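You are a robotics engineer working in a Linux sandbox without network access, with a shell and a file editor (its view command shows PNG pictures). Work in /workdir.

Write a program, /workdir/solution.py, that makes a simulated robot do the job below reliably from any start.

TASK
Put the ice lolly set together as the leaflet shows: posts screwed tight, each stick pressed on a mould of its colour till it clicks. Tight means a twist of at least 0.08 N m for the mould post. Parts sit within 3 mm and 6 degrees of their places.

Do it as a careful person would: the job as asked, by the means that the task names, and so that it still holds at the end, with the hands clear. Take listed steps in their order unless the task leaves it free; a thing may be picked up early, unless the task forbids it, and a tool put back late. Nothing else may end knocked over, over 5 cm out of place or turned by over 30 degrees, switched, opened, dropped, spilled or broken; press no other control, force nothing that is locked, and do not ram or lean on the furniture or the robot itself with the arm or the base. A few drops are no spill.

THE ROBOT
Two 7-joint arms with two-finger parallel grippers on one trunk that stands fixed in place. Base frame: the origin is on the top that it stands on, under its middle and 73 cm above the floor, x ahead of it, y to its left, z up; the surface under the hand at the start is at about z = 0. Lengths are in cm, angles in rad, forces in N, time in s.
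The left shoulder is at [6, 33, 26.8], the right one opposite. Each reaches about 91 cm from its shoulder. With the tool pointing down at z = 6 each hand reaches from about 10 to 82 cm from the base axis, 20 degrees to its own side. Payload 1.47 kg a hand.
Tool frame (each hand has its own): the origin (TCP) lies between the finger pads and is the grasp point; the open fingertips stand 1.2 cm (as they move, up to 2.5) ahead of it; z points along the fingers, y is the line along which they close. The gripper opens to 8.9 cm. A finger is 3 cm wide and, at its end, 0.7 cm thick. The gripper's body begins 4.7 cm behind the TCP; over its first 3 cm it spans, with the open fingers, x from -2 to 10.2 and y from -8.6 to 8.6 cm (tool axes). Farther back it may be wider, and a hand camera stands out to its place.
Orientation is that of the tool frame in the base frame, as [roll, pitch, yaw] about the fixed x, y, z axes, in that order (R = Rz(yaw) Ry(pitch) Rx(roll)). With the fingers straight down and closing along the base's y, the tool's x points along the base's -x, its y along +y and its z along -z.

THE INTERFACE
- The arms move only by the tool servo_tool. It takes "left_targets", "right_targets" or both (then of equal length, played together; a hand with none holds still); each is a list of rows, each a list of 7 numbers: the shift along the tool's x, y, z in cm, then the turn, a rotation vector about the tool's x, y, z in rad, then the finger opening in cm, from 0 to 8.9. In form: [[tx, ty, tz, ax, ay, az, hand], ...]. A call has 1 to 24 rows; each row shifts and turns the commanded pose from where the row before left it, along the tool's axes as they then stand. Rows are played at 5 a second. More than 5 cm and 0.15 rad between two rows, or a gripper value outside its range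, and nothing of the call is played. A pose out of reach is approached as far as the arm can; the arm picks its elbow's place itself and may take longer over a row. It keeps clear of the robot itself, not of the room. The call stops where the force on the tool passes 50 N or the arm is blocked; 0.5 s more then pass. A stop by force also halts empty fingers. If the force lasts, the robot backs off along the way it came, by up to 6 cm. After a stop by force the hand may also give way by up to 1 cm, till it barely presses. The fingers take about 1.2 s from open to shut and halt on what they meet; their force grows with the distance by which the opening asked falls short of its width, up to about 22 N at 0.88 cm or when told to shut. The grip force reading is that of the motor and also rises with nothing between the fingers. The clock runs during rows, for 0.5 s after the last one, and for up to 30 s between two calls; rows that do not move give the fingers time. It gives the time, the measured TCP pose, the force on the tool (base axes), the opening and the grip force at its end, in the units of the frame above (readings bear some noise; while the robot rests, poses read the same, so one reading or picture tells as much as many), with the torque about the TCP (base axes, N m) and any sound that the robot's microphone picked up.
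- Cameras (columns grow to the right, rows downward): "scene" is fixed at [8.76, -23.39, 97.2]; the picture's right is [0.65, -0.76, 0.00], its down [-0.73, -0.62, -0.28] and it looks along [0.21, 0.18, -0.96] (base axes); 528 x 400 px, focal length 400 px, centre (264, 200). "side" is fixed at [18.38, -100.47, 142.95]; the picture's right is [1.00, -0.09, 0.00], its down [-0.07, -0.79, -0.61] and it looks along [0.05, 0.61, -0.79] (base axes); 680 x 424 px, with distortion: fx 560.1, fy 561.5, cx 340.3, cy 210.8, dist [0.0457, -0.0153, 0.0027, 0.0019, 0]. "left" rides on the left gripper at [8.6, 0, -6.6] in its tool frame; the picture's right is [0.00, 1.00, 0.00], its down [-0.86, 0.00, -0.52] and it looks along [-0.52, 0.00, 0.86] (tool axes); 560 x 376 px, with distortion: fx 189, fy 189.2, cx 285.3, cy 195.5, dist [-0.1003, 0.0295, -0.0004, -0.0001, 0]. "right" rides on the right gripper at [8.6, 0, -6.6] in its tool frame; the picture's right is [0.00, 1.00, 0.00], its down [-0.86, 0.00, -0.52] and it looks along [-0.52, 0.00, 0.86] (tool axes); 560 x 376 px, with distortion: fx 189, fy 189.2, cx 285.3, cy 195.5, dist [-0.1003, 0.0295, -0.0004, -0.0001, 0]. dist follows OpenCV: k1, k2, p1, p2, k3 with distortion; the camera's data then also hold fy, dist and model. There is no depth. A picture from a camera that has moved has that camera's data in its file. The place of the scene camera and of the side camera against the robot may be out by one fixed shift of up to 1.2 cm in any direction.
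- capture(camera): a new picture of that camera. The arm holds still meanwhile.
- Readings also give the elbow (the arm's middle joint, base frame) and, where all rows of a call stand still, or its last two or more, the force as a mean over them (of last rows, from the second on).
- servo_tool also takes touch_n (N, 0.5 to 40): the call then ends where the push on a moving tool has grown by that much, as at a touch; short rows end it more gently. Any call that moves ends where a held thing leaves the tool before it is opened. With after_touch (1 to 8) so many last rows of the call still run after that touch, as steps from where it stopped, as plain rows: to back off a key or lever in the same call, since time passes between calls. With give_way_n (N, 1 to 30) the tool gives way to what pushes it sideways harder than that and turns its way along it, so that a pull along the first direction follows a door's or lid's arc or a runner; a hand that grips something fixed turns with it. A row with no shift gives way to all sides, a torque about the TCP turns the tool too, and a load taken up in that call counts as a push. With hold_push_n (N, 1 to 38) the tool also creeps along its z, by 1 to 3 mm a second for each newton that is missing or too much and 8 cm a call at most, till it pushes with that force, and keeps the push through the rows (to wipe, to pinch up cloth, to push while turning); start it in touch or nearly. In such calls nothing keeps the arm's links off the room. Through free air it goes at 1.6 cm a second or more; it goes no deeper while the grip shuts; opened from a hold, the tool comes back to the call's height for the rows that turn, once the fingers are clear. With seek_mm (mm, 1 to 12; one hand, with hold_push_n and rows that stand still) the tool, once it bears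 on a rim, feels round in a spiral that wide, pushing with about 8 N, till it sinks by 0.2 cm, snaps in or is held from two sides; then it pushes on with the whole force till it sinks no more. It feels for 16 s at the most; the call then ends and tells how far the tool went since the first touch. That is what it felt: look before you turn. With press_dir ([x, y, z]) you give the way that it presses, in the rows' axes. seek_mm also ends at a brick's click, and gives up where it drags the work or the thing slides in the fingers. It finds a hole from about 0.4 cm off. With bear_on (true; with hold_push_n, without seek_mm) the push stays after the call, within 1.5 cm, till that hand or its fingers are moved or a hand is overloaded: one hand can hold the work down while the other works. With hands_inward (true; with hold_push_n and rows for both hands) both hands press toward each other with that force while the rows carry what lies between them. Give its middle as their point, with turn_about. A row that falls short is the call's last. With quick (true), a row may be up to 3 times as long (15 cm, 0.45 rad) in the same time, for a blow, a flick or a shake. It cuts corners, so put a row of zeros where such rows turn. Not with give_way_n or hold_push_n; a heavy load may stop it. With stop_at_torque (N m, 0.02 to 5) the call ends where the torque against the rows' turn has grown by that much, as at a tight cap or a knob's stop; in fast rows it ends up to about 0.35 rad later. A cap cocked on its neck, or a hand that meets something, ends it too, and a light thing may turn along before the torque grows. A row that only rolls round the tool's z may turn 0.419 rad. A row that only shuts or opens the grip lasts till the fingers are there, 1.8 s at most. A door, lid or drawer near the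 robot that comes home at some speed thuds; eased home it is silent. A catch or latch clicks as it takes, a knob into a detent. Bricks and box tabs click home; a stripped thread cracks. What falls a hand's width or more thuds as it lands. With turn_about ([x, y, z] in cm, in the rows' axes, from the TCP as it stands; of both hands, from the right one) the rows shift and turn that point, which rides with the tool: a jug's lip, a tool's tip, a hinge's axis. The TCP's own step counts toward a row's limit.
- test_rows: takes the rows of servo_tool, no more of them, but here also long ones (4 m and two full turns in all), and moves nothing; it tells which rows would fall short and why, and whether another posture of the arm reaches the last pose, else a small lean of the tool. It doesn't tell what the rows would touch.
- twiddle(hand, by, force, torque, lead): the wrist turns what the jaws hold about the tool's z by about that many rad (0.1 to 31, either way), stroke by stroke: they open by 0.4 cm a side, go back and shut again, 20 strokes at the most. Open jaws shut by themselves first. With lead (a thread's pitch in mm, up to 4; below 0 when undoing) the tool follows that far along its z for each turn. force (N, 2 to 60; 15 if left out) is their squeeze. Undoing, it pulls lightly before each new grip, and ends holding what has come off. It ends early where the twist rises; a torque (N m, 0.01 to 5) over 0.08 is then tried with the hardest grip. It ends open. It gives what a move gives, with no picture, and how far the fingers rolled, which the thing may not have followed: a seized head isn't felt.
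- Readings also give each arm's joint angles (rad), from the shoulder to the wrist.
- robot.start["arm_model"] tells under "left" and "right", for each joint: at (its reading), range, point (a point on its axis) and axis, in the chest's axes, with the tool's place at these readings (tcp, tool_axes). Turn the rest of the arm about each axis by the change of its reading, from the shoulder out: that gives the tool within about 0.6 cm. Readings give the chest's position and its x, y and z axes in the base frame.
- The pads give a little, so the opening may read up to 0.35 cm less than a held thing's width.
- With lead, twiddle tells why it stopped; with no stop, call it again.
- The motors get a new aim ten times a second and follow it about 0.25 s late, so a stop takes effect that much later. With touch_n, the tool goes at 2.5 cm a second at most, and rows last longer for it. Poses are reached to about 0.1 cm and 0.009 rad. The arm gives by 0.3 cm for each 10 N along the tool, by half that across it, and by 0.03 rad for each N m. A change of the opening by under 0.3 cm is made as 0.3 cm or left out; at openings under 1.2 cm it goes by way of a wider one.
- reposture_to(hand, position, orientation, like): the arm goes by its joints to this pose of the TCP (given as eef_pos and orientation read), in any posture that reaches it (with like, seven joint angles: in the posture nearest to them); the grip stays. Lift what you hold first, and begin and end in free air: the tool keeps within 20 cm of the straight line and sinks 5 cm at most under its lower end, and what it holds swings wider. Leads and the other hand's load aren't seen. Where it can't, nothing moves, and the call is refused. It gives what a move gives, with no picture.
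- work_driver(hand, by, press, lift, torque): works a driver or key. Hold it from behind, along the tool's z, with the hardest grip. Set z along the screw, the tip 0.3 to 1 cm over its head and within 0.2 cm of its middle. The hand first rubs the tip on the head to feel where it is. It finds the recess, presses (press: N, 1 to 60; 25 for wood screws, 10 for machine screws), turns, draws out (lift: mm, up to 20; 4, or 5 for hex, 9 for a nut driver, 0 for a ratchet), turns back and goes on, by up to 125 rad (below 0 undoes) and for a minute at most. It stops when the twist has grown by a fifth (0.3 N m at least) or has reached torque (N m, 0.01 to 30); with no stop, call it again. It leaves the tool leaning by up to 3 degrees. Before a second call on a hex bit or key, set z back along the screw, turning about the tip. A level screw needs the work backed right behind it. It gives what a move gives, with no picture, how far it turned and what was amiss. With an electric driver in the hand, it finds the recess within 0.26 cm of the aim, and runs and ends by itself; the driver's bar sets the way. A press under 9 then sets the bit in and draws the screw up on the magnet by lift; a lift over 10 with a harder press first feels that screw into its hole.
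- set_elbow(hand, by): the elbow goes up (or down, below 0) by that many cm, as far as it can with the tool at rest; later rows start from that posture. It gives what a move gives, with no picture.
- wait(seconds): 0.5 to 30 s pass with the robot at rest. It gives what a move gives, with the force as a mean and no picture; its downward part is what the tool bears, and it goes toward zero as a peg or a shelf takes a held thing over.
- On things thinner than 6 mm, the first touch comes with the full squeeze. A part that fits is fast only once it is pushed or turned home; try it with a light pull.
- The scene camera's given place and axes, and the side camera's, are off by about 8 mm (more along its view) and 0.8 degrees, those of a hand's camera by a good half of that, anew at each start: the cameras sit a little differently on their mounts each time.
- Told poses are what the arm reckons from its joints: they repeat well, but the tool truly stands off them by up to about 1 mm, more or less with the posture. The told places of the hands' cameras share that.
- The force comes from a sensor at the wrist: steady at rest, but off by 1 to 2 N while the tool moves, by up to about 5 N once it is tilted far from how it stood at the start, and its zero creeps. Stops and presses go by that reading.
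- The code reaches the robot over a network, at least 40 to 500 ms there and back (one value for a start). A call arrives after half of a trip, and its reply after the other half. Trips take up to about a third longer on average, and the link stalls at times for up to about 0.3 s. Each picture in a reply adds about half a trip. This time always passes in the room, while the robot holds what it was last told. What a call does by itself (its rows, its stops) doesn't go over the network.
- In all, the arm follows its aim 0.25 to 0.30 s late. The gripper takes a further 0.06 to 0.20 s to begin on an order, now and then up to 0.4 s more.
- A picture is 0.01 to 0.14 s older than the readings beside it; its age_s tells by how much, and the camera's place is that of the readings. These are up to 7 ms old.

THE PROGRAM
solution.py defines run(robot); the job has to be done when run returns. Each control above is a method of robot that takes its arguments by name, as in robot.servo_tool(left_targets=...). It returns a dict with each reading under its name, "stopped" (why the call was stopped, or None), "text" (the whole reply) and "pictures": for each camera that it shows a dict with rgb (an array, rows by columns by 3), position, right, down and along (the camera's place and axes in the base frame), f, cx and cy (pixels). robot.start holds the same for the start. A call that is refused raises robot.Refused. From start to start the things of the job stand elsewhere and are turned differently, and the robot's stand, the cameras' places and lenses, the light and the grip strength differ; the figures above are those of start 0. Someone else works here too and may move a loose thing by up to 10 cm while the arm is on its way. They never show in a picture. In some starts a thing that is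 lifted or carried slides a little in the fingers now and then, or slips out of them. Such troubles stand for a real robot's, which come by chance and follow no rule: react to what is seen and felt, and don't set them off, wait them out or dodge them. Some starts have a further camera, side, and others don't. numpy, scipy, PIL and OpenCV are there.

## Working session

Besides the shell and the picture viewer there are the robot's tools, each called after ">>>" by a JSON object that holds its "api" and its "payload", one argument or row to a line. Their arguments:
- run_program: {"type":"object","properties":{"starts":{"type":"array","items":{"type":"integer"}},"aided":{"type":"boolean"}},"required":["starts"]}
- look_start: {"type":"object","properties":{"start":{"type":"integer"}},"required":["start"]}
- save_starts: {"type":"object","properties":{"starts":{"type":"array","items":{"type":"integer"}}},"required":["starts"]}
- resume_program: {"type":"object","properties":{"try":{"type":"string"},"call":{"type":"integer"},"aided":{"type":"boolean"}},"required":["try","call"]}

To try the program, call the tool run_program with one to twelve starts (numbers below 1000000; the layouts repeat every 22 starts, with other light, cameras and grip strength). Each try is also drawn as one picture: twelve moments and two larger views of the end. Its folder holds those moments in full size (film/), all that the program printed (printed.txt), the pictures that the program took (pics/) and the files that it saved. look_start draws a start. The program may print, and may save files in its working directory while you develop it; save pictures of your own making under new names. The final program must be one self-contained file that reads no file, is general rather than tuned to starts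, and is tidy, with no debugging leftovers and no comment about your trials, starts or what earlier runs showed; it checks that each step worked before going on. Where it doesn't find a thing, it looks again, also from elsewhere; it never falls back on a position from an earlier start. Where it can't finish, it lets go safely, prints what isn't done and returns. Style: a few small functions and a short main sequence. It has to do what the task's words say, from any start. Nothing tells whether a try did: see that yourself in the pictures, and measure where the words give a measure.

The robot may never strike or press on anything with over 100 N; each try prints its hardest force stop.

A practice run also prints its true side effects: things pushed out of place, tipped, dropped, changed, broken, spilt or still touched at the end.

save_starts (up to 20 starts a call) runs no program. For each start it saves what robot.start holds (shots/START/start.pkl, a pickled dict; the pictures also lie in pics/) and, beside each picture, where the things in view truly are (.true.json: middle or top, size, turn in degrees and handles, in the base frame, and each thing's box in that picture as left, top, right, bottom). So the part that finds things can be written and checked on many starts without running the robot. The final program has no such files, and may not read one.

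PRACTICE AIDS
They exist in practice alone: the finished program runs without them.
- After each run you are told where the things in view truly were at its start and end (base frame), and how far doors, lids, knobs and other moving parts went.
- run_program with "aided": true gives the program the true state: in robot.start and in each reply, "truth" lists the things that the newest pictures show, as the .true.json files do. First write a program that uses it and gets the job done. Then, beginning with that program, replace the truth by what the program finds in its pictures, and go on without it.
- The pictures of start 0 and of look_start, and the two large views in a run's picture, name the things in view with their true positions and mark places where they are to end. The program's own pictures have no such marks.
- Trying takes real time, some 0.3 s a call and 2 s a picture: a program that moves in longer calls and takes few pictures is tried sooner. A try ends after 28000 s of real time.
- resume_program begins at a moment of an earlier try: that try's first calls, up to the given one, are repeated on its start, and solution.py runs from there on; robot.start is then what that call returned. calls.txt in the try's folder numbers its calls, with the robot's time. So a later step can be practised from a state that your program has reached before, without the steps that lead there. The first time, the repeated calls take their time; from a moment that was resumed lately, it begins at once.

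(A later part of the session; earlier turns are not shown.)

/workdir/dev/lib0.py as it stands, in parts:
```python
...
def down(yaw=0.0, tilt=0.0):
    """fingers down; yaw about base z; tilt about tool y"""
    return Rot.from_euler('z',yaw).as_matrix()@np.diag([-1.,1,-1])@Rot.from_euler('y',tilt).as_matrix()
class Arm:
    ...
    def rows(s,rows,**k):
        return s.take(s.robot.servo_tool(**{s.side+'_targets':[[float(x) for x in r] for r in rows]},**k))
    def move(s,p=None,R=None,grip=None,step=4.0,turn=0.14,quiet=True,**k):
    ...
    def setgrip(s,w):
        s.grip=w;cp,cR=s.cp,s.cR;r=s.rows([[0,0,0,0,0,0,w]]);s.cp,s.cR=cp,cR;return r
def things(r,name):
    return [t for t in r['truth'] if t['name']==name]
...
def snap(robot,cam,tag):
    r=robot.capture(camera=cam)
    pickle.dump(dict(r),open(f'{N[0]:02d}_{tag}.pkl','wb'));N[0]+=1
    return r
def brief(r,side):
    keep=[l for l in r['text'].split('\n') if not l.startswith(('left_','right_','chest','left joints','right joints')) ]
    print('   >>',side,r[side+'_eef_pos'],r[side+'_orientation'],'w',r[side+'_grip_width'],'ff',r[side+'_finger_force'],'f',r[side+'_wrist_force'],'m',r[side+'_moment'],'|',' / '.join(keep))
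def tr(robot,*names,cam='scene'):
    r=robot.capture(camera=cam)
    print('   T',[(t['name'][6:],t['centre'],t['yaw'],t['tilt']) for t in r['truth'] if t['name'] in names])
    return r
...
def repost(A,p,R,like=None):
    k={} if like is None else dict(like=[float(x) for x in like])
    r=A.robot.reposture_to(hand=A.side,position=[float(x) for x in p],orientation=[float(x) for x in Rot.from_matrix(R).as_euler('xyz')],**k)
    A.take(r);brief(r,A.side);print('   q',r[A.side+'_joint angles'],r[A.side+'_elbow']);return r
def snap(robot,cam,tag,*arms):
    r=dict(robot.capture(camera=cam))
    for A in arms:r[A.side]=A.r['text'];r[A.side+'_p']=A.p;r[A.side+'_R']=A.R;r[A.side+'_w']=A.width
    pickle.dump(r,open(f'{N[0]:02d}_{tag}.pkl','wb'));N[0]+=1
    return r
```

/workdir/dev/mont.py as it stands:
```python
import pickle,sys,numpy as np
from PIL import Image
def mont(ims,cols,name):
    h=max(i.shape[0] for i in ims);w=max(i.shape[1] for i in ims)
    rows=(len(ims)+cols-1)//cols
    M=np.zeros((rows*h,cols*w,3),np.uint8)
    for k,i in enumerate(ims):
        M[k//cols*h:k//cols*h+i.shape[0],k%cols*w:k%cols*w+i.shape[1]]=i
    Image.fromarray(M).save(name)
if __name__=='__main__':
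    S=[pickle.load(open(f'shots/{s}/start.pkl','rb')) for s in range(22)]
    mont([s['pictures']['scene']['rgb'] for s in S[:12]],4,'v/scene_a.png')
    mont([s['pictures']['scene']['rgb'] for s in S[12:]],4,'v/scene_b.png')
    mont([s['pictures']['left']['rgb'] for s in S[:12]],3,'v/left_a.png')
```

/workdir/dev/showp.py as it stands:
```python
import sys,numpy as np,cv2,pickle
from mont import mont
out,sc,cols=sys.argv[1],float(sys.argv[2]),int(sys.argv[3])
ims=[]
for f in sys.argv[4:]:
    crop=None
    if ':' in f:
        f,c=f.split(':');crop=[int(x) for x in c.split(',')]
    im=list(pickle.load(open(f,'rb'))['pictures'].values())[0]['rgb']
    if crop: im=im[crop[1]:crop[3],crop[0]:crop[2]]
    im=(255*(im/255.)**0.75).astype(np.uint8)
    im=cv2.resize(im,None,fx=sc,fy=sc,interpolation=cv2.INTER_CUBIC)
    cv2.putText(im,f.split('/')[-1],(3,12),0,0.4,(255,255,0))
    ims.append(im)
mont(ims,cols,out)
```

>>> {"api": "resume_program", "payload": {
  "try": "runs/008_start1",
  "call": 149,
  "aided": true
}}

```text
start 1: the program ran to its end; ended at 260 s after 26 calls; force stops 0; side effects: lolly stick0 is still touched; picture: runs/010_start1/film.png
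truly, at the start (base frame, cm): mould base middle [29.6, -0.7, 1.0], turned -88.0 degrees; mould deck middle [43.0, -1.0, 2.2], turned -90.0 degrees; lolly mould middle [15.8, 18.5, 4.8], turned -93.0 degrees; lolly mould middle [22.3, 27.2, 4.8], turned -93.0 degrees; lolly mould middle [16.3, 27.5, 4.8], turned -93.0 degrees; lolly mould middle [27.8, 17.8, 4.8], turned -93.0 degrees; lolly mould middle [28.3, 26.8, 4.8], turned -93.0 degrees; lolly mould middle [21.8, 18.2, 4.8], turned -93.0 degrees; mould post middle [34.7, 25.7, 3.7], turned 90.0 degrees; mould post middle [43.7, -19.3, 3.7], turned 122.0 degrees; lolly stick middle [30.3, -18.5, 5.9], turned -71.0 degrees; lolly stick middle [27.6, -29.0, 5.9], turned -71.0 degrees; lolly stick middle [33.2, -27.0, 5.9], turned -71.0 degrees; lolly stick middle [18.9, -22.5, 5.9], turned -71.0 degrees; lolly stick middle [21.9, -31.0, 5.9], turned -71.0 degrees; lolly stick middle [24.6, -20.5, 5.9], turned -71.0 degrees
truly, at the end (base frame, cm): mould base middle [28.5, -0.6, 1.0], turned -101.0 degrees; mould deck middle [28.5, -0.6, 7.5], turned -101.0 degrees; lolly mould middle [30.6, -1.0, 5.2], turned -101.0 degrees; lolly mould middle [22.3, 27.2, 4.8], turned -93.0 degrees; lolly mould middle [16.3, 27.5, 4.8], turned -93.0 degrees; lolly mould middle [27.8, 17.8, 4.8], turned -93.0 degrees; lolly mould middle [28.3, 26.8, 4.8], turned -93.0 degrees; lolly mould middle [26.7, 5.4, 6.7], turned -101.0 degrees; mould post middle [30.4, 9.1, 4.5], turned 77.0 degrees; mould post middle [26.6, -10.3, 4.5], turned 125.0 degrees; lolly stick middle [31.1, -1.0, 9.6], turned -101.0 degrees; lolly stick middle [27.6, -29.0, 5.9], turned -71.0 degrees; lolly stick middle [33.2, -27.0, 5.9], turned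 -71.0 degrees; lolly stick middle [18.9, -22.5, 5.9], turned -71.0 degrees; lolly stick middle [21.9, -31.0, 5.9], turned -71.0 degrees; lolly stick middle [24.6, -20.5, 5.9], turned -71.0 degrees
[31.01 -1.12 18.01] [0.6 0.  0.9] ([31.1, -1.1, 13.4], -101.0, 1) ([31.0, -1.1, 5.6], -101.0, 0) []
[31.01 -1.04 16.07] [0.4 0.2 2.2] ([31.1, -1.0, 11.4], -101.0, 1) ([30.6, -1.0, 5.2], -101.0, 15) []
[30.99 -1.12 15.19] [1.1 0.2 2. ] ([31.1, -1.1, 10.6], -101.0, 1) ([30.6, -1.0, 5.2], -101.0, 16) []
[30.99 -1.14 14.91] [ 0.7 -0.1  2. ] ([31.1, -1.1, 10.3], -101.0, 1) ([30.6, -1.0, 5.2], -101.0, 16) []
[30.98 -1.14 14.76] [0.8 0.2 2.4] ([31.1, -1.1, 10.1], -101.0, 1) ([30.6, -1.0, 5.2], -101.0, 16) []
[30.98 -1.09 14.58] [1.  0.1 2.3] ([31.1, -1.1, 10.0], -101.0, 1) ([30.6, -1.0, 5.2], -101.0, 16) []
[30.99 -1.1  14.52] [0.5 0.  2.2] ([31.1, -1.1, 9.9], -101.0, 1) ([30.6, -1.0, 5.2], -101.0, 16) []
[31.01 -1.1  14.4 ] [ 0.5 -0.1  2.3] ([31.1, -1.1, 9.8], -101.0, 1) ([30.6, -1.0, 5.2], -101.0, 16) []
[30.97 -1.1  14.33] [0.4 0.  1.9] ([31.1, -1.1, 9.7], -101.0, 1) ([30.6, -1.0, 5.2], -101.0, 16) []
[30.98 -1.1  14.28] [ 0.3 -0.4  2.6] ([31.1, -1.1, 9.7], -101.0, 1) ([30.6, -1.0, 5.2], -101.0, 16) []
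[31.01 -1.08 14.25] [ 0.3 -1.1  5.2] ([31.1, -1.1, 9.6], -101.0, 1) ([30.6, -1.0, 5.2], -101.0, 16) []
[31.01 -1.08 14.24] [ 0.7 -0.2  7.1] ([31.1, -1.1, 9.6], -101.0, 1) ([30.6, -1.0, 5.2], -101.0, 16) []
right move [30.99 -1.12 13.9 ] -> [31.02 -1.07 14.22] ang err [-0.001  0.001  0.001] w 0.81 f [ 0.6 -1.2 11.7] t 259.9 None
[31.02 -1.07 14.22] [ 0.6 -1.2 11.7] ([31.1, -1.0, 9.6], -101.0, 1) ([30.6, -1.0, 5.2], -101.0, 17) []
```

```bash
cd /workdir; cat > dev/e7.py <<'E'
def near(T,name,p):
    t=min(things(T,name),key=lambda t:np.hypot(*(np.array(t['centre'][:2])-p[:2])))
    return (t['centre'],t['yaw'],t['tilt'])
def run(robot):
    R=Arm(robot,'right');R.grip=0;s=R.p.copy()
    for z in [20,19.4,19,18.5,18,17.75,17.5,17.25,17,16.75,16.5,16.25,16]:
        R.move([s[0],s[1],z],step=0.2)
        T=snap(robot,'right','d',R)
        print(R.p,R.f,R.m,near(T,'lolly stick',s),near(T,'lolly mould',s),near(T,'mould deck',s))
E
cat dev/lib0.py dev/e7.py > solution.py
```

```text
(no output)
```

>>> {"api": "resume_program", "payload": {
  "try": "runs/008_start1",
  "call": 149,
  "aided": true
}}

```text
start 1: the program ran to its end; ended at 261 s after 26 calls; force stops 0; side effects: lolly stick0 is still touched; picture: runs/011_start1/film.png
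truly, at the start (base frame, cm): mould base middle [29.6, -0.7, 1.0], turned -88.0 degrees; mould deck middle [43.0, -1.0, 2.2], turned -90.0 degrees; lolly mould middle [15.8, 18.5, 4.8], turned -93.0 degrees; lolly mould middle [22.3, 27.2, 4.8], turned -93.0 degrees; lolly mould middle [16.3, 27.5, 4.8], turned -93.0 degrees; lolly mould middle [27.8, 17.8, 4.8], turned -93.0 degrees; lolly mould middle [28.3, 26.8, 4.8], turned -93.0 degrees; lolly mould middle [21.8, 18.2, 4.8], turned -93.0 degrees; mould post middle [34.7, 25.7, 3.7], turned 90.0 degrees; mould post middle [43.7, -19.3, 3.7], turned 122.0 degrees; lolly stick middle [30.3, -18.5, 5.9], turned -71.0 degrees; lolly stick middle [27.6, -29.0, 5.9], turned -71.0 degrees; lolly stick middle [33.2, -27.0, 5.9], turned -71.0 degrees; lolly stick middle [18.9, -22.5, 5.9], turned -71.0 degrees; lolly stick middle [21.9, -31.0, 5.9], turned -71.0 degrees; lolly stick middle [24.6, -20.5, 5.9], turned -71.0 degrees
truly, at the end (base frame, cm): mould base middle [28.5, -0.6, 1.0], turned -101.0 degrees; mould deck middle [28.5, -0.6, 7.5], turned -101.0 degrees; lolly mould middle [30.6, -1.1, 5.2], turned -101.0 degrees; lolly mould middle [22.3, 27.2, 4.8], turned -93.0 degrees; lolly mould middle [16.3, 27.5, 4.8], turned -93.0 degrees; lolly mould middle [27.8, 17.8, 4.8], turned -93.0 degrees; lolly mould middle [28.3, 26.8, 4.8], turned -93.0 degrees; lolly mould middle [26.7, 5.4, 6.6], turned -101.0 degrees; mould post middle [30.4, 9.1, 4.5], turned 77.0 degrees; mould post middle [26.6, -10.3, 4.5], turned 125.0 degrees; lolly stick middle [31.1, -1.1, 11.4], turned -101.0 degrees; lolly stick middle [27.6, -29.0, 5.9], turned -71.0 degrees; lolly stick middle [33.2, -27.0, 5.9], turned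 -71.0 degrees; lolly stick middle [18.9, -22.5, 5.9], turned -71.0 degrees; lolly stick middle [21.9, -31.0, 5.9], turned -71.0 degrees; lolly stick middle [24.6, -20.5, 5.9], turned -71.0 degrees
[30.99 -1.1  19.97] [ 0.5 -0.1  0.4] [ 0.01  0.07 -0.01] ([31.1, -1.1, 15.4], -101.0, 1) ([31.0, -1.1, 5.6], -101.0, 0) ([28.5, -0.6, 7.2], -101.0, 0)
[30.99 -1.09 19.35] [ 0.5 -0.1  0.7] [ 0.01  0.07 -0.01] ([31.0, -1.1, 14.7], -101.0, 1) ([31.0, -1.1, 5.6], -101.0, 0) ([28.5, -0.6, 7.2], -101.0, 0)
[30.99 -1.09 19.02] [0.4 0.1 0.5] [-0.01  0.06 -0.01] ([31.1, -1.1, 14.4], -101.0, 1) ([31.0, -1.1, 5.6], -101.0, 0) ([28.5, -0.6, 7.2], -101.0, 0)
[30.98 -1.1  18.45] [0.5 0.2 0.4] [-0.03  0.08 -0.01] ([31.0, -1.1, 13.8], -101.0, 1) ([31.0, -1.1, 5.6], -101.0, 0) ([28.5, -0.6, 7.2], -101.0, 0)
[31.01 -1.1  17.99] [0.7 0.1 0.9] [-0.01  0.1  -0.01] ([31.1, -1.1, 13.4], -101.0, 1) ([31.0, -1.1, 5.6], -101.0, 0) ([28.5, -0.6, 7.2], -101.0, 0)
[30.99 -1.04 17.76] [ 0.8 -0.1  0.4] [0.02 0.11 0.  ] ([31.1, -1.1, 13.2], -101.0, 1) ([31.0, -1.1, 5.6], -101.0, 0) ([28.5, -0.6, 7.2], -101.0, 0)
[30.96 -1.05 17.51] [0.8 0.1 0.6] [-0.01  0.11  0.  ] ([31.0, -1.0, 12.9], -101.0, 1) ([31.0, -1.1, 5.6], -101.0, 0) ([28.5, -0.6, 7.2], -101.0, 0)
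[30.99 -1.13 17.29] [0.9 0.1 0.7] [ 0.02  0.14 -0.01] ([31.1, -1.1, 12.7], -101.0, 1) ([31.0, -1.2, 5.6], -101.0, 1) ([28.5, -0.6, 7.2], -101.0, 1)
[31.   -1.15 17.02] [ 0.8 -0.1  1.6] [ 0.02  0.07 -0.01] ([31.1, -1.1, 12.4], -101.0, 1) ([30.9, -1.1, 5.4], -101.0, 6) ([28.5, -0.6, 7.3], -101.0, 6)
[31.   -1.12 16.78] [ 0.4 -0.2  2.1] [ 0.04  0.1  -0.01] ([31.1, -1.1, 12.2], -101.0, 1) ([30.7, -1.1, 5.3], -101.0, 12) ([28.5, -0.6, 7.4], -101.0, 12)
[31.01 -1.1  16.52] [ 0.4 -0.3  1.7] [ 0.01  0.14 -0.02] ([31.1, -1.1, 11.9], -101.0, 1) ([30.6, -1.1, 5.2], -101.0, 14) ([28.5, -0.6, 7.4], -101.0, 14)
[31.03 -1.1  16.28] [0.3 0.3 2.3] [-0.02  0.12 -0.01] ([31.1, -1.1, 11.7], -101.0, 1) ([30.6, -1.1, 5.2], -101.0, 15) ([28.5, -0.6, 7.5], -101.0, 15)
[30.98 -1.12 15.99] [ 0.8 -0.1  2.2] [0.04 0.05 0.  ] ([31.1, -1.1, 11.4], -101.0, 1) ([30.6, -1.1, 5.2], -101.0, 16) ([28.5, -0.6, 7.5], -101.0, 16)
```

```bash
cd /workdir; D=$(ls -d runs/* | tail -1); python3 dev/showp.py v/a.png 2.5 4 $(for f in $D/{00,03,05,07,08,09,10,12}*.pkl; do echo $f:200,90,350,260; done)
```

```text
(no output)
```

View /workdir/v/a.png

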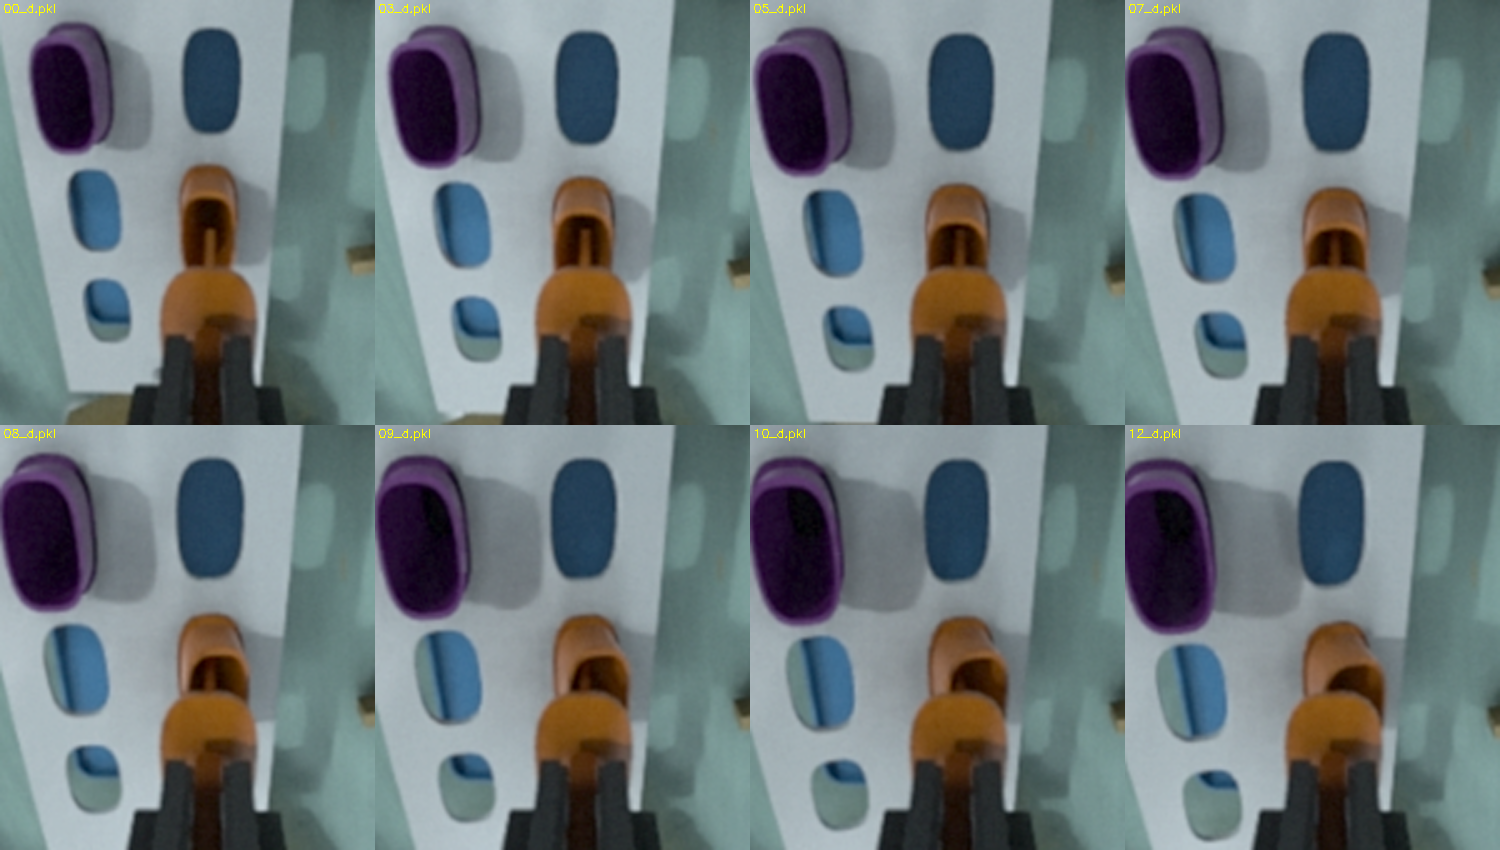

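```bash
cd /workdir; tail -14 runs/007_start1/calls.txt | tr '\n' ';'; cat > dev/e8.py <<'E'
def run(robot):
    R=Arm(robot,'right');R.grip=0;s=R.p.copy()
    for k in range(12):
        brief(R.rows([[0,0,0.15,0,0,0,0]]),'right')
        if R.f[2]>38 or R.r['stopped']:break
    tr(robot,'mould deck','mould base')
    R.rows([[0,0,-R.f[2]*0.03,0,0,0,0]]);brief(R.r,'right')
    for k in range(3):
        brief(R.rows([[0,0,-0.2,0,0,0,0]]),'right')
    tr(robot,'mould deck','mould base')
    brief(R.rows([[0,0,0.2,0,0,0,0]]*8,touch_n=3),'right')
    R.setgrip(4.2);R.move(R.p+[0,0,4]);R.setgrip(0)
    R.move(R.p+R.R[:,1]*4.6)
    brief(R.rows([[0,0,0.2,0,0,0,0]]*18,touch_n=5),'right')
    tr(robot,'mould deck','mould base')
E
cat dev/lib0.py dev/e8.py > solution.py
```

```text
73 168.0 s capture;74 168.2 s capture;75 169.7 s servo_tool;76 170.6 s servo_tool;77 170.7 s capture;78 170.9 s capture;79 173.8 s servo_tool;80 173.9 s capture;81 174.1 s capture;82 175.3 s servo_tool;83 176.7 s servo_tool;84 176.8 s capture;85 176.9 s capture;86 179.9 s servo_tool;
```

>>> {"api": "resume_program", "payload": {
  "try": "runs/007_start1",
  "call": 79,
  "aided": true
}}

```text
start 1: the program ran to its end; ended at 198 s after 25 calls; force stops 0; side effects: lolly deck is still touched; picture: runs/012_start1/film.png
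truly, at the start (base frame, cm): mould base middle [29.6, -0.7, 1.0], turned -88.0 degrees; mould deck middle [43.0, -1.0, 2.2], turned -90.0 degrees; lolly mould middle [15.8, 18.5, 4.8], turned -93.0 degrees; lolly mould middle [22.3, 27.2, 4.8], turned -93.0 degrees; lolly mould middle [16.3, 27.5, 4.8], turned -93.0 degrees; lolly mould middle [27.8, 17.8, 4.8], turned -93.0 degrees; lolly mould middle [28.3, 26.8, 4.8], turned -93.0 degrees; lolly mould middle [21.8, 18.2, 4.8], turned -93.0 degrees; mould post middle [34.7, 25.7, 3.7], turned 90.0 degrees; mould post middle [43.7, -19.3, 3.7], turned 122.0 degrees; lolly stick middle [30.3, -18.5, 5.9], turned -71.0 degrees; lolly stick middle [27.6, -29.0, 5.9], turned -71.0 degrees; lolly stick middle [33.2, -27.0, 5.9], turned -71.0 degrees; lolly stick middle [18.9, -22.5, 5.9], turned -71.0 degrees; lolly stick middle [21.9, -31.0, 5.9], turned -71.0 degrees; lolly stick middle [24.6, -20.5, 5.9], turned -71.0 degrees
truly, at the end (base frame, cm): mould base middle [28.5, -0.6, 1.0], turned -101.0 degrees; mould deck middle [28.5, -0.6, 7.4], turned -101.0 degrees; lolly mould middle [15.8, 18.5, 4.8], turned -93.0 degrees; lolly mould middle [22.3, 27.2, 4.8], turned -93.0 degrees; lolly mould middle [16.3, 27.5, 4.8], turned -93.0 degrees; lolly mould middle [27.8, 17.8, 4.8], turned -93.0 degrees; lolly mould middle [28.3, 26.8, 4.8], turned -93.0 degrees; lolly mould middle [21.8, 18.2, 4.8], turned -93.0 degrees; mould post middle [30.4, 9.1, 4.5], turned 77.0 degrees; mould post middle [26.6, -10.3, 4.5], turned 125.0 degrees; lolly stick middle [30.3, -18.5, 5.9], turned -71.0 degrees; lolly stick middle [27.6, -29.0, 5.9], turned -71.0 degrees; lolly stick middle [33.2, -27.0, 5.9], turned -71.0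 degrees; lolly stick middle [18.9, -22.5, 5.9], turned -71.0 degrees; lolly stick middle [21.9, -31.0, 5.9], turned -71.0 degrees; lolly stick middle [24.6, -20.5, 5.9], turned -71.0 degrees
.378] w 2.81 ff 27.9 f [0.4, -1.4, 11.1] m [-0.2, 0.08, 0.0] | t: 176.5
   >> right [28.59, -0.27, 8.46] [3.14, 0.002, 1.378] w 2.81 ff 27.9 f [-1.8, -6.1, 20.9] m [-0.09, 0.14, -0.02] | t: 177.4
   >> right [28.62, -0.24, 8.46] [-3.142, 0.002, 1.378] w 2.81 ff 28.1 f [-3.1, -6.2, 24.0] m [-0.1, 0.15, -0.03] | t: 178.2
   >> right [28.67, -0.16, 8.44] [3.14, 0.0, 1.378] w 2.81 ff 28.3 f [-3.2, -8.6, 30.5] m [-0.13, 0.21, -0.01] | t: 179.1
   >> right [28.72, -0.09, 8.44] [3.142, -0.002, 1.379] w 2.81 ff 28.1 f [-4.6, -8.4, 33.8] m [-0.14, 0.2, -0.02] | t: 179.9
   >> right [28.74, -0.03, 8.35] [3.14, -0.005, 1.379] w 2.81 ff 28.1 f [-4.5, -8.4, 35.8] m [-0.11, 0.21, -0.05] | t: 180.8
   >> right [28.74, -0.01, 8.24] [3.14, -0.005, 1.38] w 2.81 ff 28.3 f [-4.7, -7.2, 35.8] m [-0.08, 0.15, -0.03] | t: 181.7
   >> right [28.77, 0.02, 8.16] [3.14, -0.007, 1.381] w 2.81 ff 28.0 f [-4.2, -7.1, 35.8] m [-0.08, 0.18, -0.03] | t: 182.5
   >> right [28.77, 0.07, 7.98] [3.138, -0.009, 1.379] w 2.81 ff 27.8 f [-3.1, -5.7, 36.8] m [-0.01, 0.15, -0.03] | t: 183.3
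   >> right [28.79, 0.08, 7.9] [3.138, -0.01, 1.379] w 2.81 ff 28.0 f [-2.7, -5.5, 36.6] m [-0.05, 0.14, -0.04] | t: 184.2
   T [('base', [28.8, 0.0, 0.9], -101.0, 0), ('deck', [28.8, 0.0, 7.2], -101.0, 0)]
   >> right [28.5, -0.41, 7.92] [3.141, -0.01, 1.379] w 2.81 ff 27.8 f [0.8, 0.6, 5.1] m [0.02, 0.03, 0.03] | t: 185.2
   >> right [28.41, -0.59, 7.98] [-3.14, -0.004, 1.379] w 2.81 ff 27.8 f [0.8, 0.1, 0.7] m [0.18, 0.03, -0.03] | t: 186.1
   >> right [28.4, -0.6, 8.16] [-3.14, 0.0, 1.379] w 2.81 ff 27.9 f [0.7, 0.1, 0.1] m [-0.02, 0.1, -0.01] | t: 186.9
   >> right [28.39, -0.61, 8.36] [-3.14, 0.0, 1.379] w 2.81 ff 28.2 f [0.4, 0.3, 0.1] m [-0.04, 0.05, -0.01] | t: 187.8
   T [('base', [28.5, -0.7, 1.0], -101.0, 0), ('deck', [28.4, -0.7, 7.6], -101.0, 1)]
   >> right [28.42, -0.54, 7.97] [-3.14, -0.006, 1.379] w 2.77 ff 28.0 f [-0.1, -0.1, 1.2] m [0.11, -0.06, -0.02] | t: 189.4 / stopped in row 4 (right hand): the force on the tool changed by as much as was asked; the commanded pose now lies on the row's line, as far along as the tool got
   >> right [32.99, -1.49, 9.06] [-3.14, -0.003, 1.379] w 0.0 ff 21.6 f [0.9, 0.1, 1.1] m [-0.07, 0.14, -0.01] | t: 198.1 / stopped in row 16 (right hand): the force on the tool changed by as much as was asked; the commanded pose now lies on the row's line, as far along as the tool got
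   T [('base', [28.5, -0.6, 1.0], -101.0, 0), ('deck', [28.5, -0.6, 7.4], -101.0, 13)]
```

```bash
cd /workdir; D=$(ls -d runs/* | tail -1); cut -c1-220 $D/printed.txt | head -8
```

```text
   >> right [28.43, -0.56, 8.46] [-3.14, 0.002, 1.379] w 2.81 ff 28.4 f [1.2, -1.4, 4.4] m [-0.02, 0.18, -0.03] | t: 174.6
   >> right [28.52, -0.44, 8.45] [-3.141, 0.002, 1.379] w 2.81 ff 28.0 f [-0.5, -3.9, 11.8] m [-0.11, 0.16, -0.01] | t: 175.7
   >> right [28.55, -0.37, 8.47] [3.14, 0.002, 1.378] w 2.81 ff 27.9 f [0.4, -1.4, 11.1] m [-0.2, 0.08, 0.0] | t: 176.5
   >> right [28.59, -0.27, 8.46] [3.14, 0.002, 1.378] w 2.81 ff 27.9 f [-1.8, -6.1, 20.9] m [-0.09, 0.14, -0.02] | t: 177.4
   >> right [28.62, -0.24, 8.46] [-3.142, 0.002, 1.378] w 2.81 ff 28.1 f [-3.1, -6.2, 24.0] m [-0.1, 0.15, -0.03] | t: 178.2
   >> right [28.67, -0.16, 8.44] [3.14, 0.0, 1.378] w 2.81 ff 28.3 f [-3.2, -8.6, 30.5] m [-0.13, 0.21, -0.01] | t: 179.1
   >> right [28.72, -0.09, 8.44] [3.142, -0.002, 1.379] w 2.81 ff 28.1 f [-4.6, -8.4, 33.8] m [-0.14, 0.2, -0.02] | t: 179.9
   >> right [28.74, -0.03, 8.35] [3.14, -0.005, 1.379] w 2.81 ff 28.1 f [-4.5, -8.4, 35.8] m [-0.11, 0.21, -0.05] | t: 180.8
```

```bash
cd /workdir; cat > dev/e9.py <<'E'
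def near(T,name,p):
    t=min(things(T,name),key=lambda t:np.hypot(*(np.array(t['centre'][:2])-p[:2])))
    return (t['centre'],t['yaw'],t['tilt'])
def run(robot):
    L=Arm(robot,'left');R=Arm(robot,'right');T=robot.start
    L.move([35,50,35])
    repost(R,[35,-25,28],down(-1.57),[0.25,-0.4,0,2.1,0,1.4,-1.3])
    s=max(things(T,'lolly stick'),key=lambda t:t['centre'][1]);m=min(things(T,'lolly mould'),key=lambda t:t['centre'][1]-0.3*t['centre'][0])
    c=s['centre'];R.move([c[0],c[1],22],down(np.radians(s['yaw'])),grip=3)
    R.move([c[0],c[1],9.7]);R.move([c[0],c[1],9.7]);brief(R.setgrip(0),'right');e=R.p-c
    R.move([c[0],c[1],24]);c=np.array(m['centre'])
    R.move([c[0],c[1],24],down(np.radians(m['yaw'])));print(R.r['right_joint angles'])
    R.move([c[0],c[1],18]);T=robot.capture(camera='right');k=near(T,'lolly stick',c);print(k,m)
    c=R.p+c-k[0]
    for z in [17,16,15.5,15,14.5,14,13.5,13.2,13,12.8,12.6,12.4,12.2,12,11.8,11.6,11.4,11.2]:
        R.move([c[0],c[1],z],step=0.3);R.cp[:]=[c[0],c[1],z]
        T=robot.capture(camera='right')
        print(z,R.p,R.f,near(T,'lolly stick',c),near(T,'lolly mould',c),[l for l in R.r['text'].split('\n') if not l.startswith(('left','right','chest'))],R.r['stopped'])
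        if R.f[2]>38:break
    print(R.r.keys())
    R.move([c[0],c[1],16]);T=robot.capture(camera='right');print(R.f,near(T,'lolly stick',c),near(T,'lolly mould',c))
E
cat dev/lib0.py dev/e9.py > solution.py
```

```text
(no output)
```

>>> {"api": "run_program", "payload": {
  "starts": [1],
  "aided": true
}}

```text
start 1: the program ran to its end; ended at 41 s after 48 calls; force stops 0; side effects: lolly stick0 is still touched; picture: runs/013_start1/film.png
truly, at the start (base frame, cm): mould base middle [29.6, -0.7, 1.0], turned -88.0 degrees; mould deck middle [43.0, -1.0, 2.2], turned -90.0 degrees; lolly mould middle [15.8, 18.5, 4.8], turned -93.0 degrees; lolly mould middle [22.3, 27.2, 4.8], turned -93.0 degrees; lolly mould middle [16.3, 27.5, 4.8], turned -93.0 degrees; lolly mould middle [27.8, 17.8, 4.8], turned -93.0 degrees; lolly mould middle [28.3, 26.8, 4.8], turned -93.0 degrees; lolly mould middle [21.8, 18.2, 4.8], turned -93.0 degrees; mould post middle [34.7, 25.7, 3.7], turned 90.0 degrees; mould post middle [43.7, -19.3, 3.7], turned 122.0 degrees; lolly stick middle [30.3, -18.5, 5.9], turned -71.0 degrees; lolly stick middle [27.6, -29.0, 5.9], turned -71.0 degrees; lolly stick middle [33.2, -27.0, 5.9], turned -71.0 degrees; lolly stick middle [18.9, -22.5, 5.9], turned -71.0 degrees; lolly stick middle [21.9, -31.0, 5.9], turned -71.0 degrees; lolly stick middle [24.6, -20.5, 5.9], turned -71.0 degrees
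truly, at the end (base frame, cm): mould base middle [29.6, -0.7, 1.0], turned -88.0 degrees; mould deck middle [43.0, -1.0, 2.2], turned -90.0 degrees; lolly mould middle [15.8, 18.5, 4.8], turned -93.0 degrees; lolly mould middle [22.3, 27.1, 4.8], turned -93.0 degrees; lolly mould middle [16.4, 27.5, 4.8], turned -93.0 degrees; lolly mould middle [27.8, 17.7, 8.4], turned -93.0 degrees; lolly mould middle [28.3, 26.8, 4.8], turned -93.0 degrees; lolly mould middle [21.8, 18.1, 4.8], turned -93.0 degrees; mould post middle [34.7, 25.7, 3.7], turned 90.0 degrees; mould post middle [43.7, -19.3, 3.7], turned 122.0 degrees; lolly stick middle [27.8, 17.8, 12.1], turned -93.0 degrees; lolly stick middle [27.6, -29.0, 5.9], turned -71.0 degrees; lolly stick middle [33.2, -27.0, 5.9], turned -71.0 degrees; lolly stick middle [18.9, -22.5, 5.9], turned -71.0 degrees; lolly stick middle [21.9, -31.0, 5.9], turned -71.0 degrees; lolly stick middle [24.6, -20.5, 5.9], turned -71.0 degrees
 ([27.9, 18.0, 9.3], -93.0, 0) ([27.9, 17.9, 4.8], -93.0, 1) ['t: 31.4'] None
right move [27.74 17.76 12.6 ] -> [27.8  17.91 12.96] ang err [ 0.002 -0.    -0.   ] w 0.81 f [0.7 0.8 5.3] t 32.5 None
12.6 [27.8  17.91 12.96] [0.7 0.8 5.3] ([27.8, 18.0, 9.1], -93.0, 0) ([27.8, 17.9, 4.8], -93.0, 0) ['t: 32.5'] None
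right move [27.74 17.76 12.4 ] -> [27.77 17.92 12.69] ang err [0. 0. 0.] w 0.81 f [0.2 0.4 5.5] t 33.5 None
12.4 [27.77 17.92 12.69] [0.2 0.4 5.5] ([27.8, 18.0, 8.8], -93.0, 0) ([27.8, 17.9, 4.8], -93.0, 0) ['t: 33.5'] None
right move [27.74 17.76 12.2 ] -> [27.81 17.94 12.49] ang err [-0.002  0.002 -0.   ] w 0.81 f [ 0.4 -0.1  4.7] t 34.5 None
12.2 [27.81 17.94 12.49] [ 0.4 -0.1  4.7] ([27.9, 18.0, 8.6], -93.0, 0) ([27.9, 17.9, 4.8], -93.0, 0) ['t: 34.5'] None
right move [27.74 17.76 12.  ] -> [27.78 17.91 12.33] ang err [0. 0. 0.] w 0.81 f [ 0.3 -0.3  6.2] t 35.5 None
12 [27.78 17.91 12.33] [ 0.3 -0.3  6.2] ([27.9, 18.0, 8.5], -93.0, 0) ([27.9, 17.9, 4.8], -93.0, 0) ['t: 35.5', 'heard: snap'] None
right move [27.74 17.76 11.8 ] -> [27.78 17.93 12.32] ang err [0.002 0.    0.   ] w 0.81 f [ 0.2 -1.5 10. ] t 36.5 None
11.8 [27.78 17.93 12.32] [ 0.2 -1.5 10. ] ([27.9, 18.0, 8.5], -93.0, 0) ([27.9, 17.9, 4.8], -93.0, 0) ['t: 36.5'] None
right move [27.74 17.76 11.6 ] -> [27.79 17.94 12.31] ang err [ 0.    -0.004 -0.   ] w 0.81 f [-0.5 -1.5 12.8] t 37.5 None
11.6 [27.79 17.94 12.31] [-0.5 -1.5 12.8] ([27.9, 18.0, 8.5], -93.0, 0) ([27.9, 18.0, 4.8], -93.0, 0) ['t: 37.5'] None
right move [27.74 17.76 11.4 ] -> [27.85 18.04 12.33] ang err [0.    0.002 0.   ] w 0.81 f [-0.9 -2.4 16. ] t 38.5 None
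11.4 [27.85 18.04 12.33] [-0.9 -2.4 16. ] ([27.9, 18.1, 8.5], -93.0, 0) ([27.9, 18.0, 4.8], -93.0, 0) ['t: 38.5'] None
right move [27.74 17.76 11.2 ] -> [27.88 18.09 12.32] ang err [-0.    -0.002 -0.   ] w 0.81 f [-1.1 -2.8 18.4] t 39.5 None
11.2 [27.88 18.09 12.32] [-1.1 -2.8 18.4] ([27.9, 18.1, 8.5], -93.0, 0) ([27.9, 18.0, 4.8], -93.0, 0) ['t: 39.5'] None
dict_keys(['stopped', 'text', 't', 'left_eef_pos', 'left_orientation', 'left_wrist_force', 'left_moment', 'left_grip_width', 'left_finger_force', 'left_joint angles', 'left_elbow', 'right_eef_pos', 'right_orientation', 'right_wrist_force', 'right_moment', 'right_grip_width', 'right_finger_force', 'right_joint angles', 'right_elbow', "right joints allow a turn about the tool's z of", 'chest position', 'chest axes', 'truth', 'pictures'])
[0.4 0.5 0.2] ([27.8, 17.8, 12.1], -93.0, 0) ([27.8, 17.7, 8.4], -93.0, 0)
```

```bash
cd /workdir; D=$(ls -d runs/* | tail -1); cut -c1-220 $D/printed.txt | grep -v '^right move' | head -16
```

```text
   >> right [34.99, -24.94, 27.97] [-3.14, 0.0, 1.573] w 8.88 ff 0.0 f [0.3, 0.3, 0.3] m [-0.05, 0.03, 0.0] | t: 7.0
   q [0.565, -0.632, -0.23, 2.436, -0.138, 1.328, -1.161] [-4.51, -41.1, 53.5]
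   >> right [30.31, -18.57, 9.78] [3.138, -0.002, 1.902] w 0.81 ff 28.1 f [0.2, -0.1, 0.1] m [0.01, 0.03, 0.0] | t: 12.1
[0.913, 0.288, 0.288, 1.653, -0.086, 1.218, -0.3]
([27.9, 17.9, 14.1], -93.0, 0) {'name': 'lolly mould', 'centre': [27.8, 17.8, 4.8], 'size': [4.8, 2.7, 8.4], 'yaw': -93.0, 'tilt': 0, 'foot_top_z': [0.6, 9.0]}
17 [27.75 17.8  16.91] [0.2 0.  0.4] ([27.8, 17.8, 13.0], -93.0, 0) ([27.8, 17.8, 4.8], -93.0, 0) ['t: 20.5'] None
16 [27.76 17.8  15.9 ] [ 0.3 -0.4 -0.2] ([27.8, 17.9, 12.0], -93.0, 0) ([27.8, 17.8, 4.8], -93.0, 0) ['t: 22.1'] None
15.5 [27.79 17.86 15.63] [0.3 0.3 2.1] ([27.8, 17.9, 11.7], -93.0, 0) ([27.8, 17.8, 4.8], -93.0, 0) ['t: 23.3'] None
15 [27.76 17.8  14.99] [0.3 0.  1.9] ([27.8, 17.9, 11.1], -93.0, 0) ([27.8, 17.9, 4.8], -93.0, 0) ['t: 24.5'] None
14.5 [27.74 17.87 14.8 ] [-0.2  0.3  5.6] ([27.8, 17.9, 10.9], -93.0, 0) ([27.8, 17.9, 4.8], -93.0, 1) ['t: 25.8'] None
14 [27.79 17.9  14.29] [0.  0.4 5.4] ([27.9, 17.9, 10.4], -93.0, 0) ([27.9, 17.9, 4.8], -93.0, 1) ['t: 27.0'] None
13.5 [27.82 17.93 13.79] [0.1 0.  4.9] ([27.9, 18.0, 9.9], -93.0, 0) ([27.9, 17.9, 4.8], -93.0, 0) ['t: 28.2'] None
13.2 [27.77 17.94 13.47] [0.5 0.5 5.4] ([27.8, 18.0, 9.6], -93.0, 0) ([27.8, 17.9, 4.8], -93.0, 0) ['t: 29.4'] None
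13 [27.83 17.95 13.28] [0.2 0.1 4.8] ([27.9, 18.0, 9.4], -93.0, 0) ([27.9, 17.9, 4.8], -93.0, 1) ['t: 30.4'] None
12.8 [27.78 17.99 13.12] [0.4 0.  5.1] ([27.9, 18.0, 9.3], -93.0, 0) ([27.9, 17.9, 4.8], -93.0, 1) ['t: 31.4'] None
12.6 [27.8  17.91 12.96] [0.7 0.8 5.3] ([27.8, 18.0, 9.1], -93.0, 0) ([27.8, 17.9, 4.8], -93.0, 0) ['t: 32.5'] None
```

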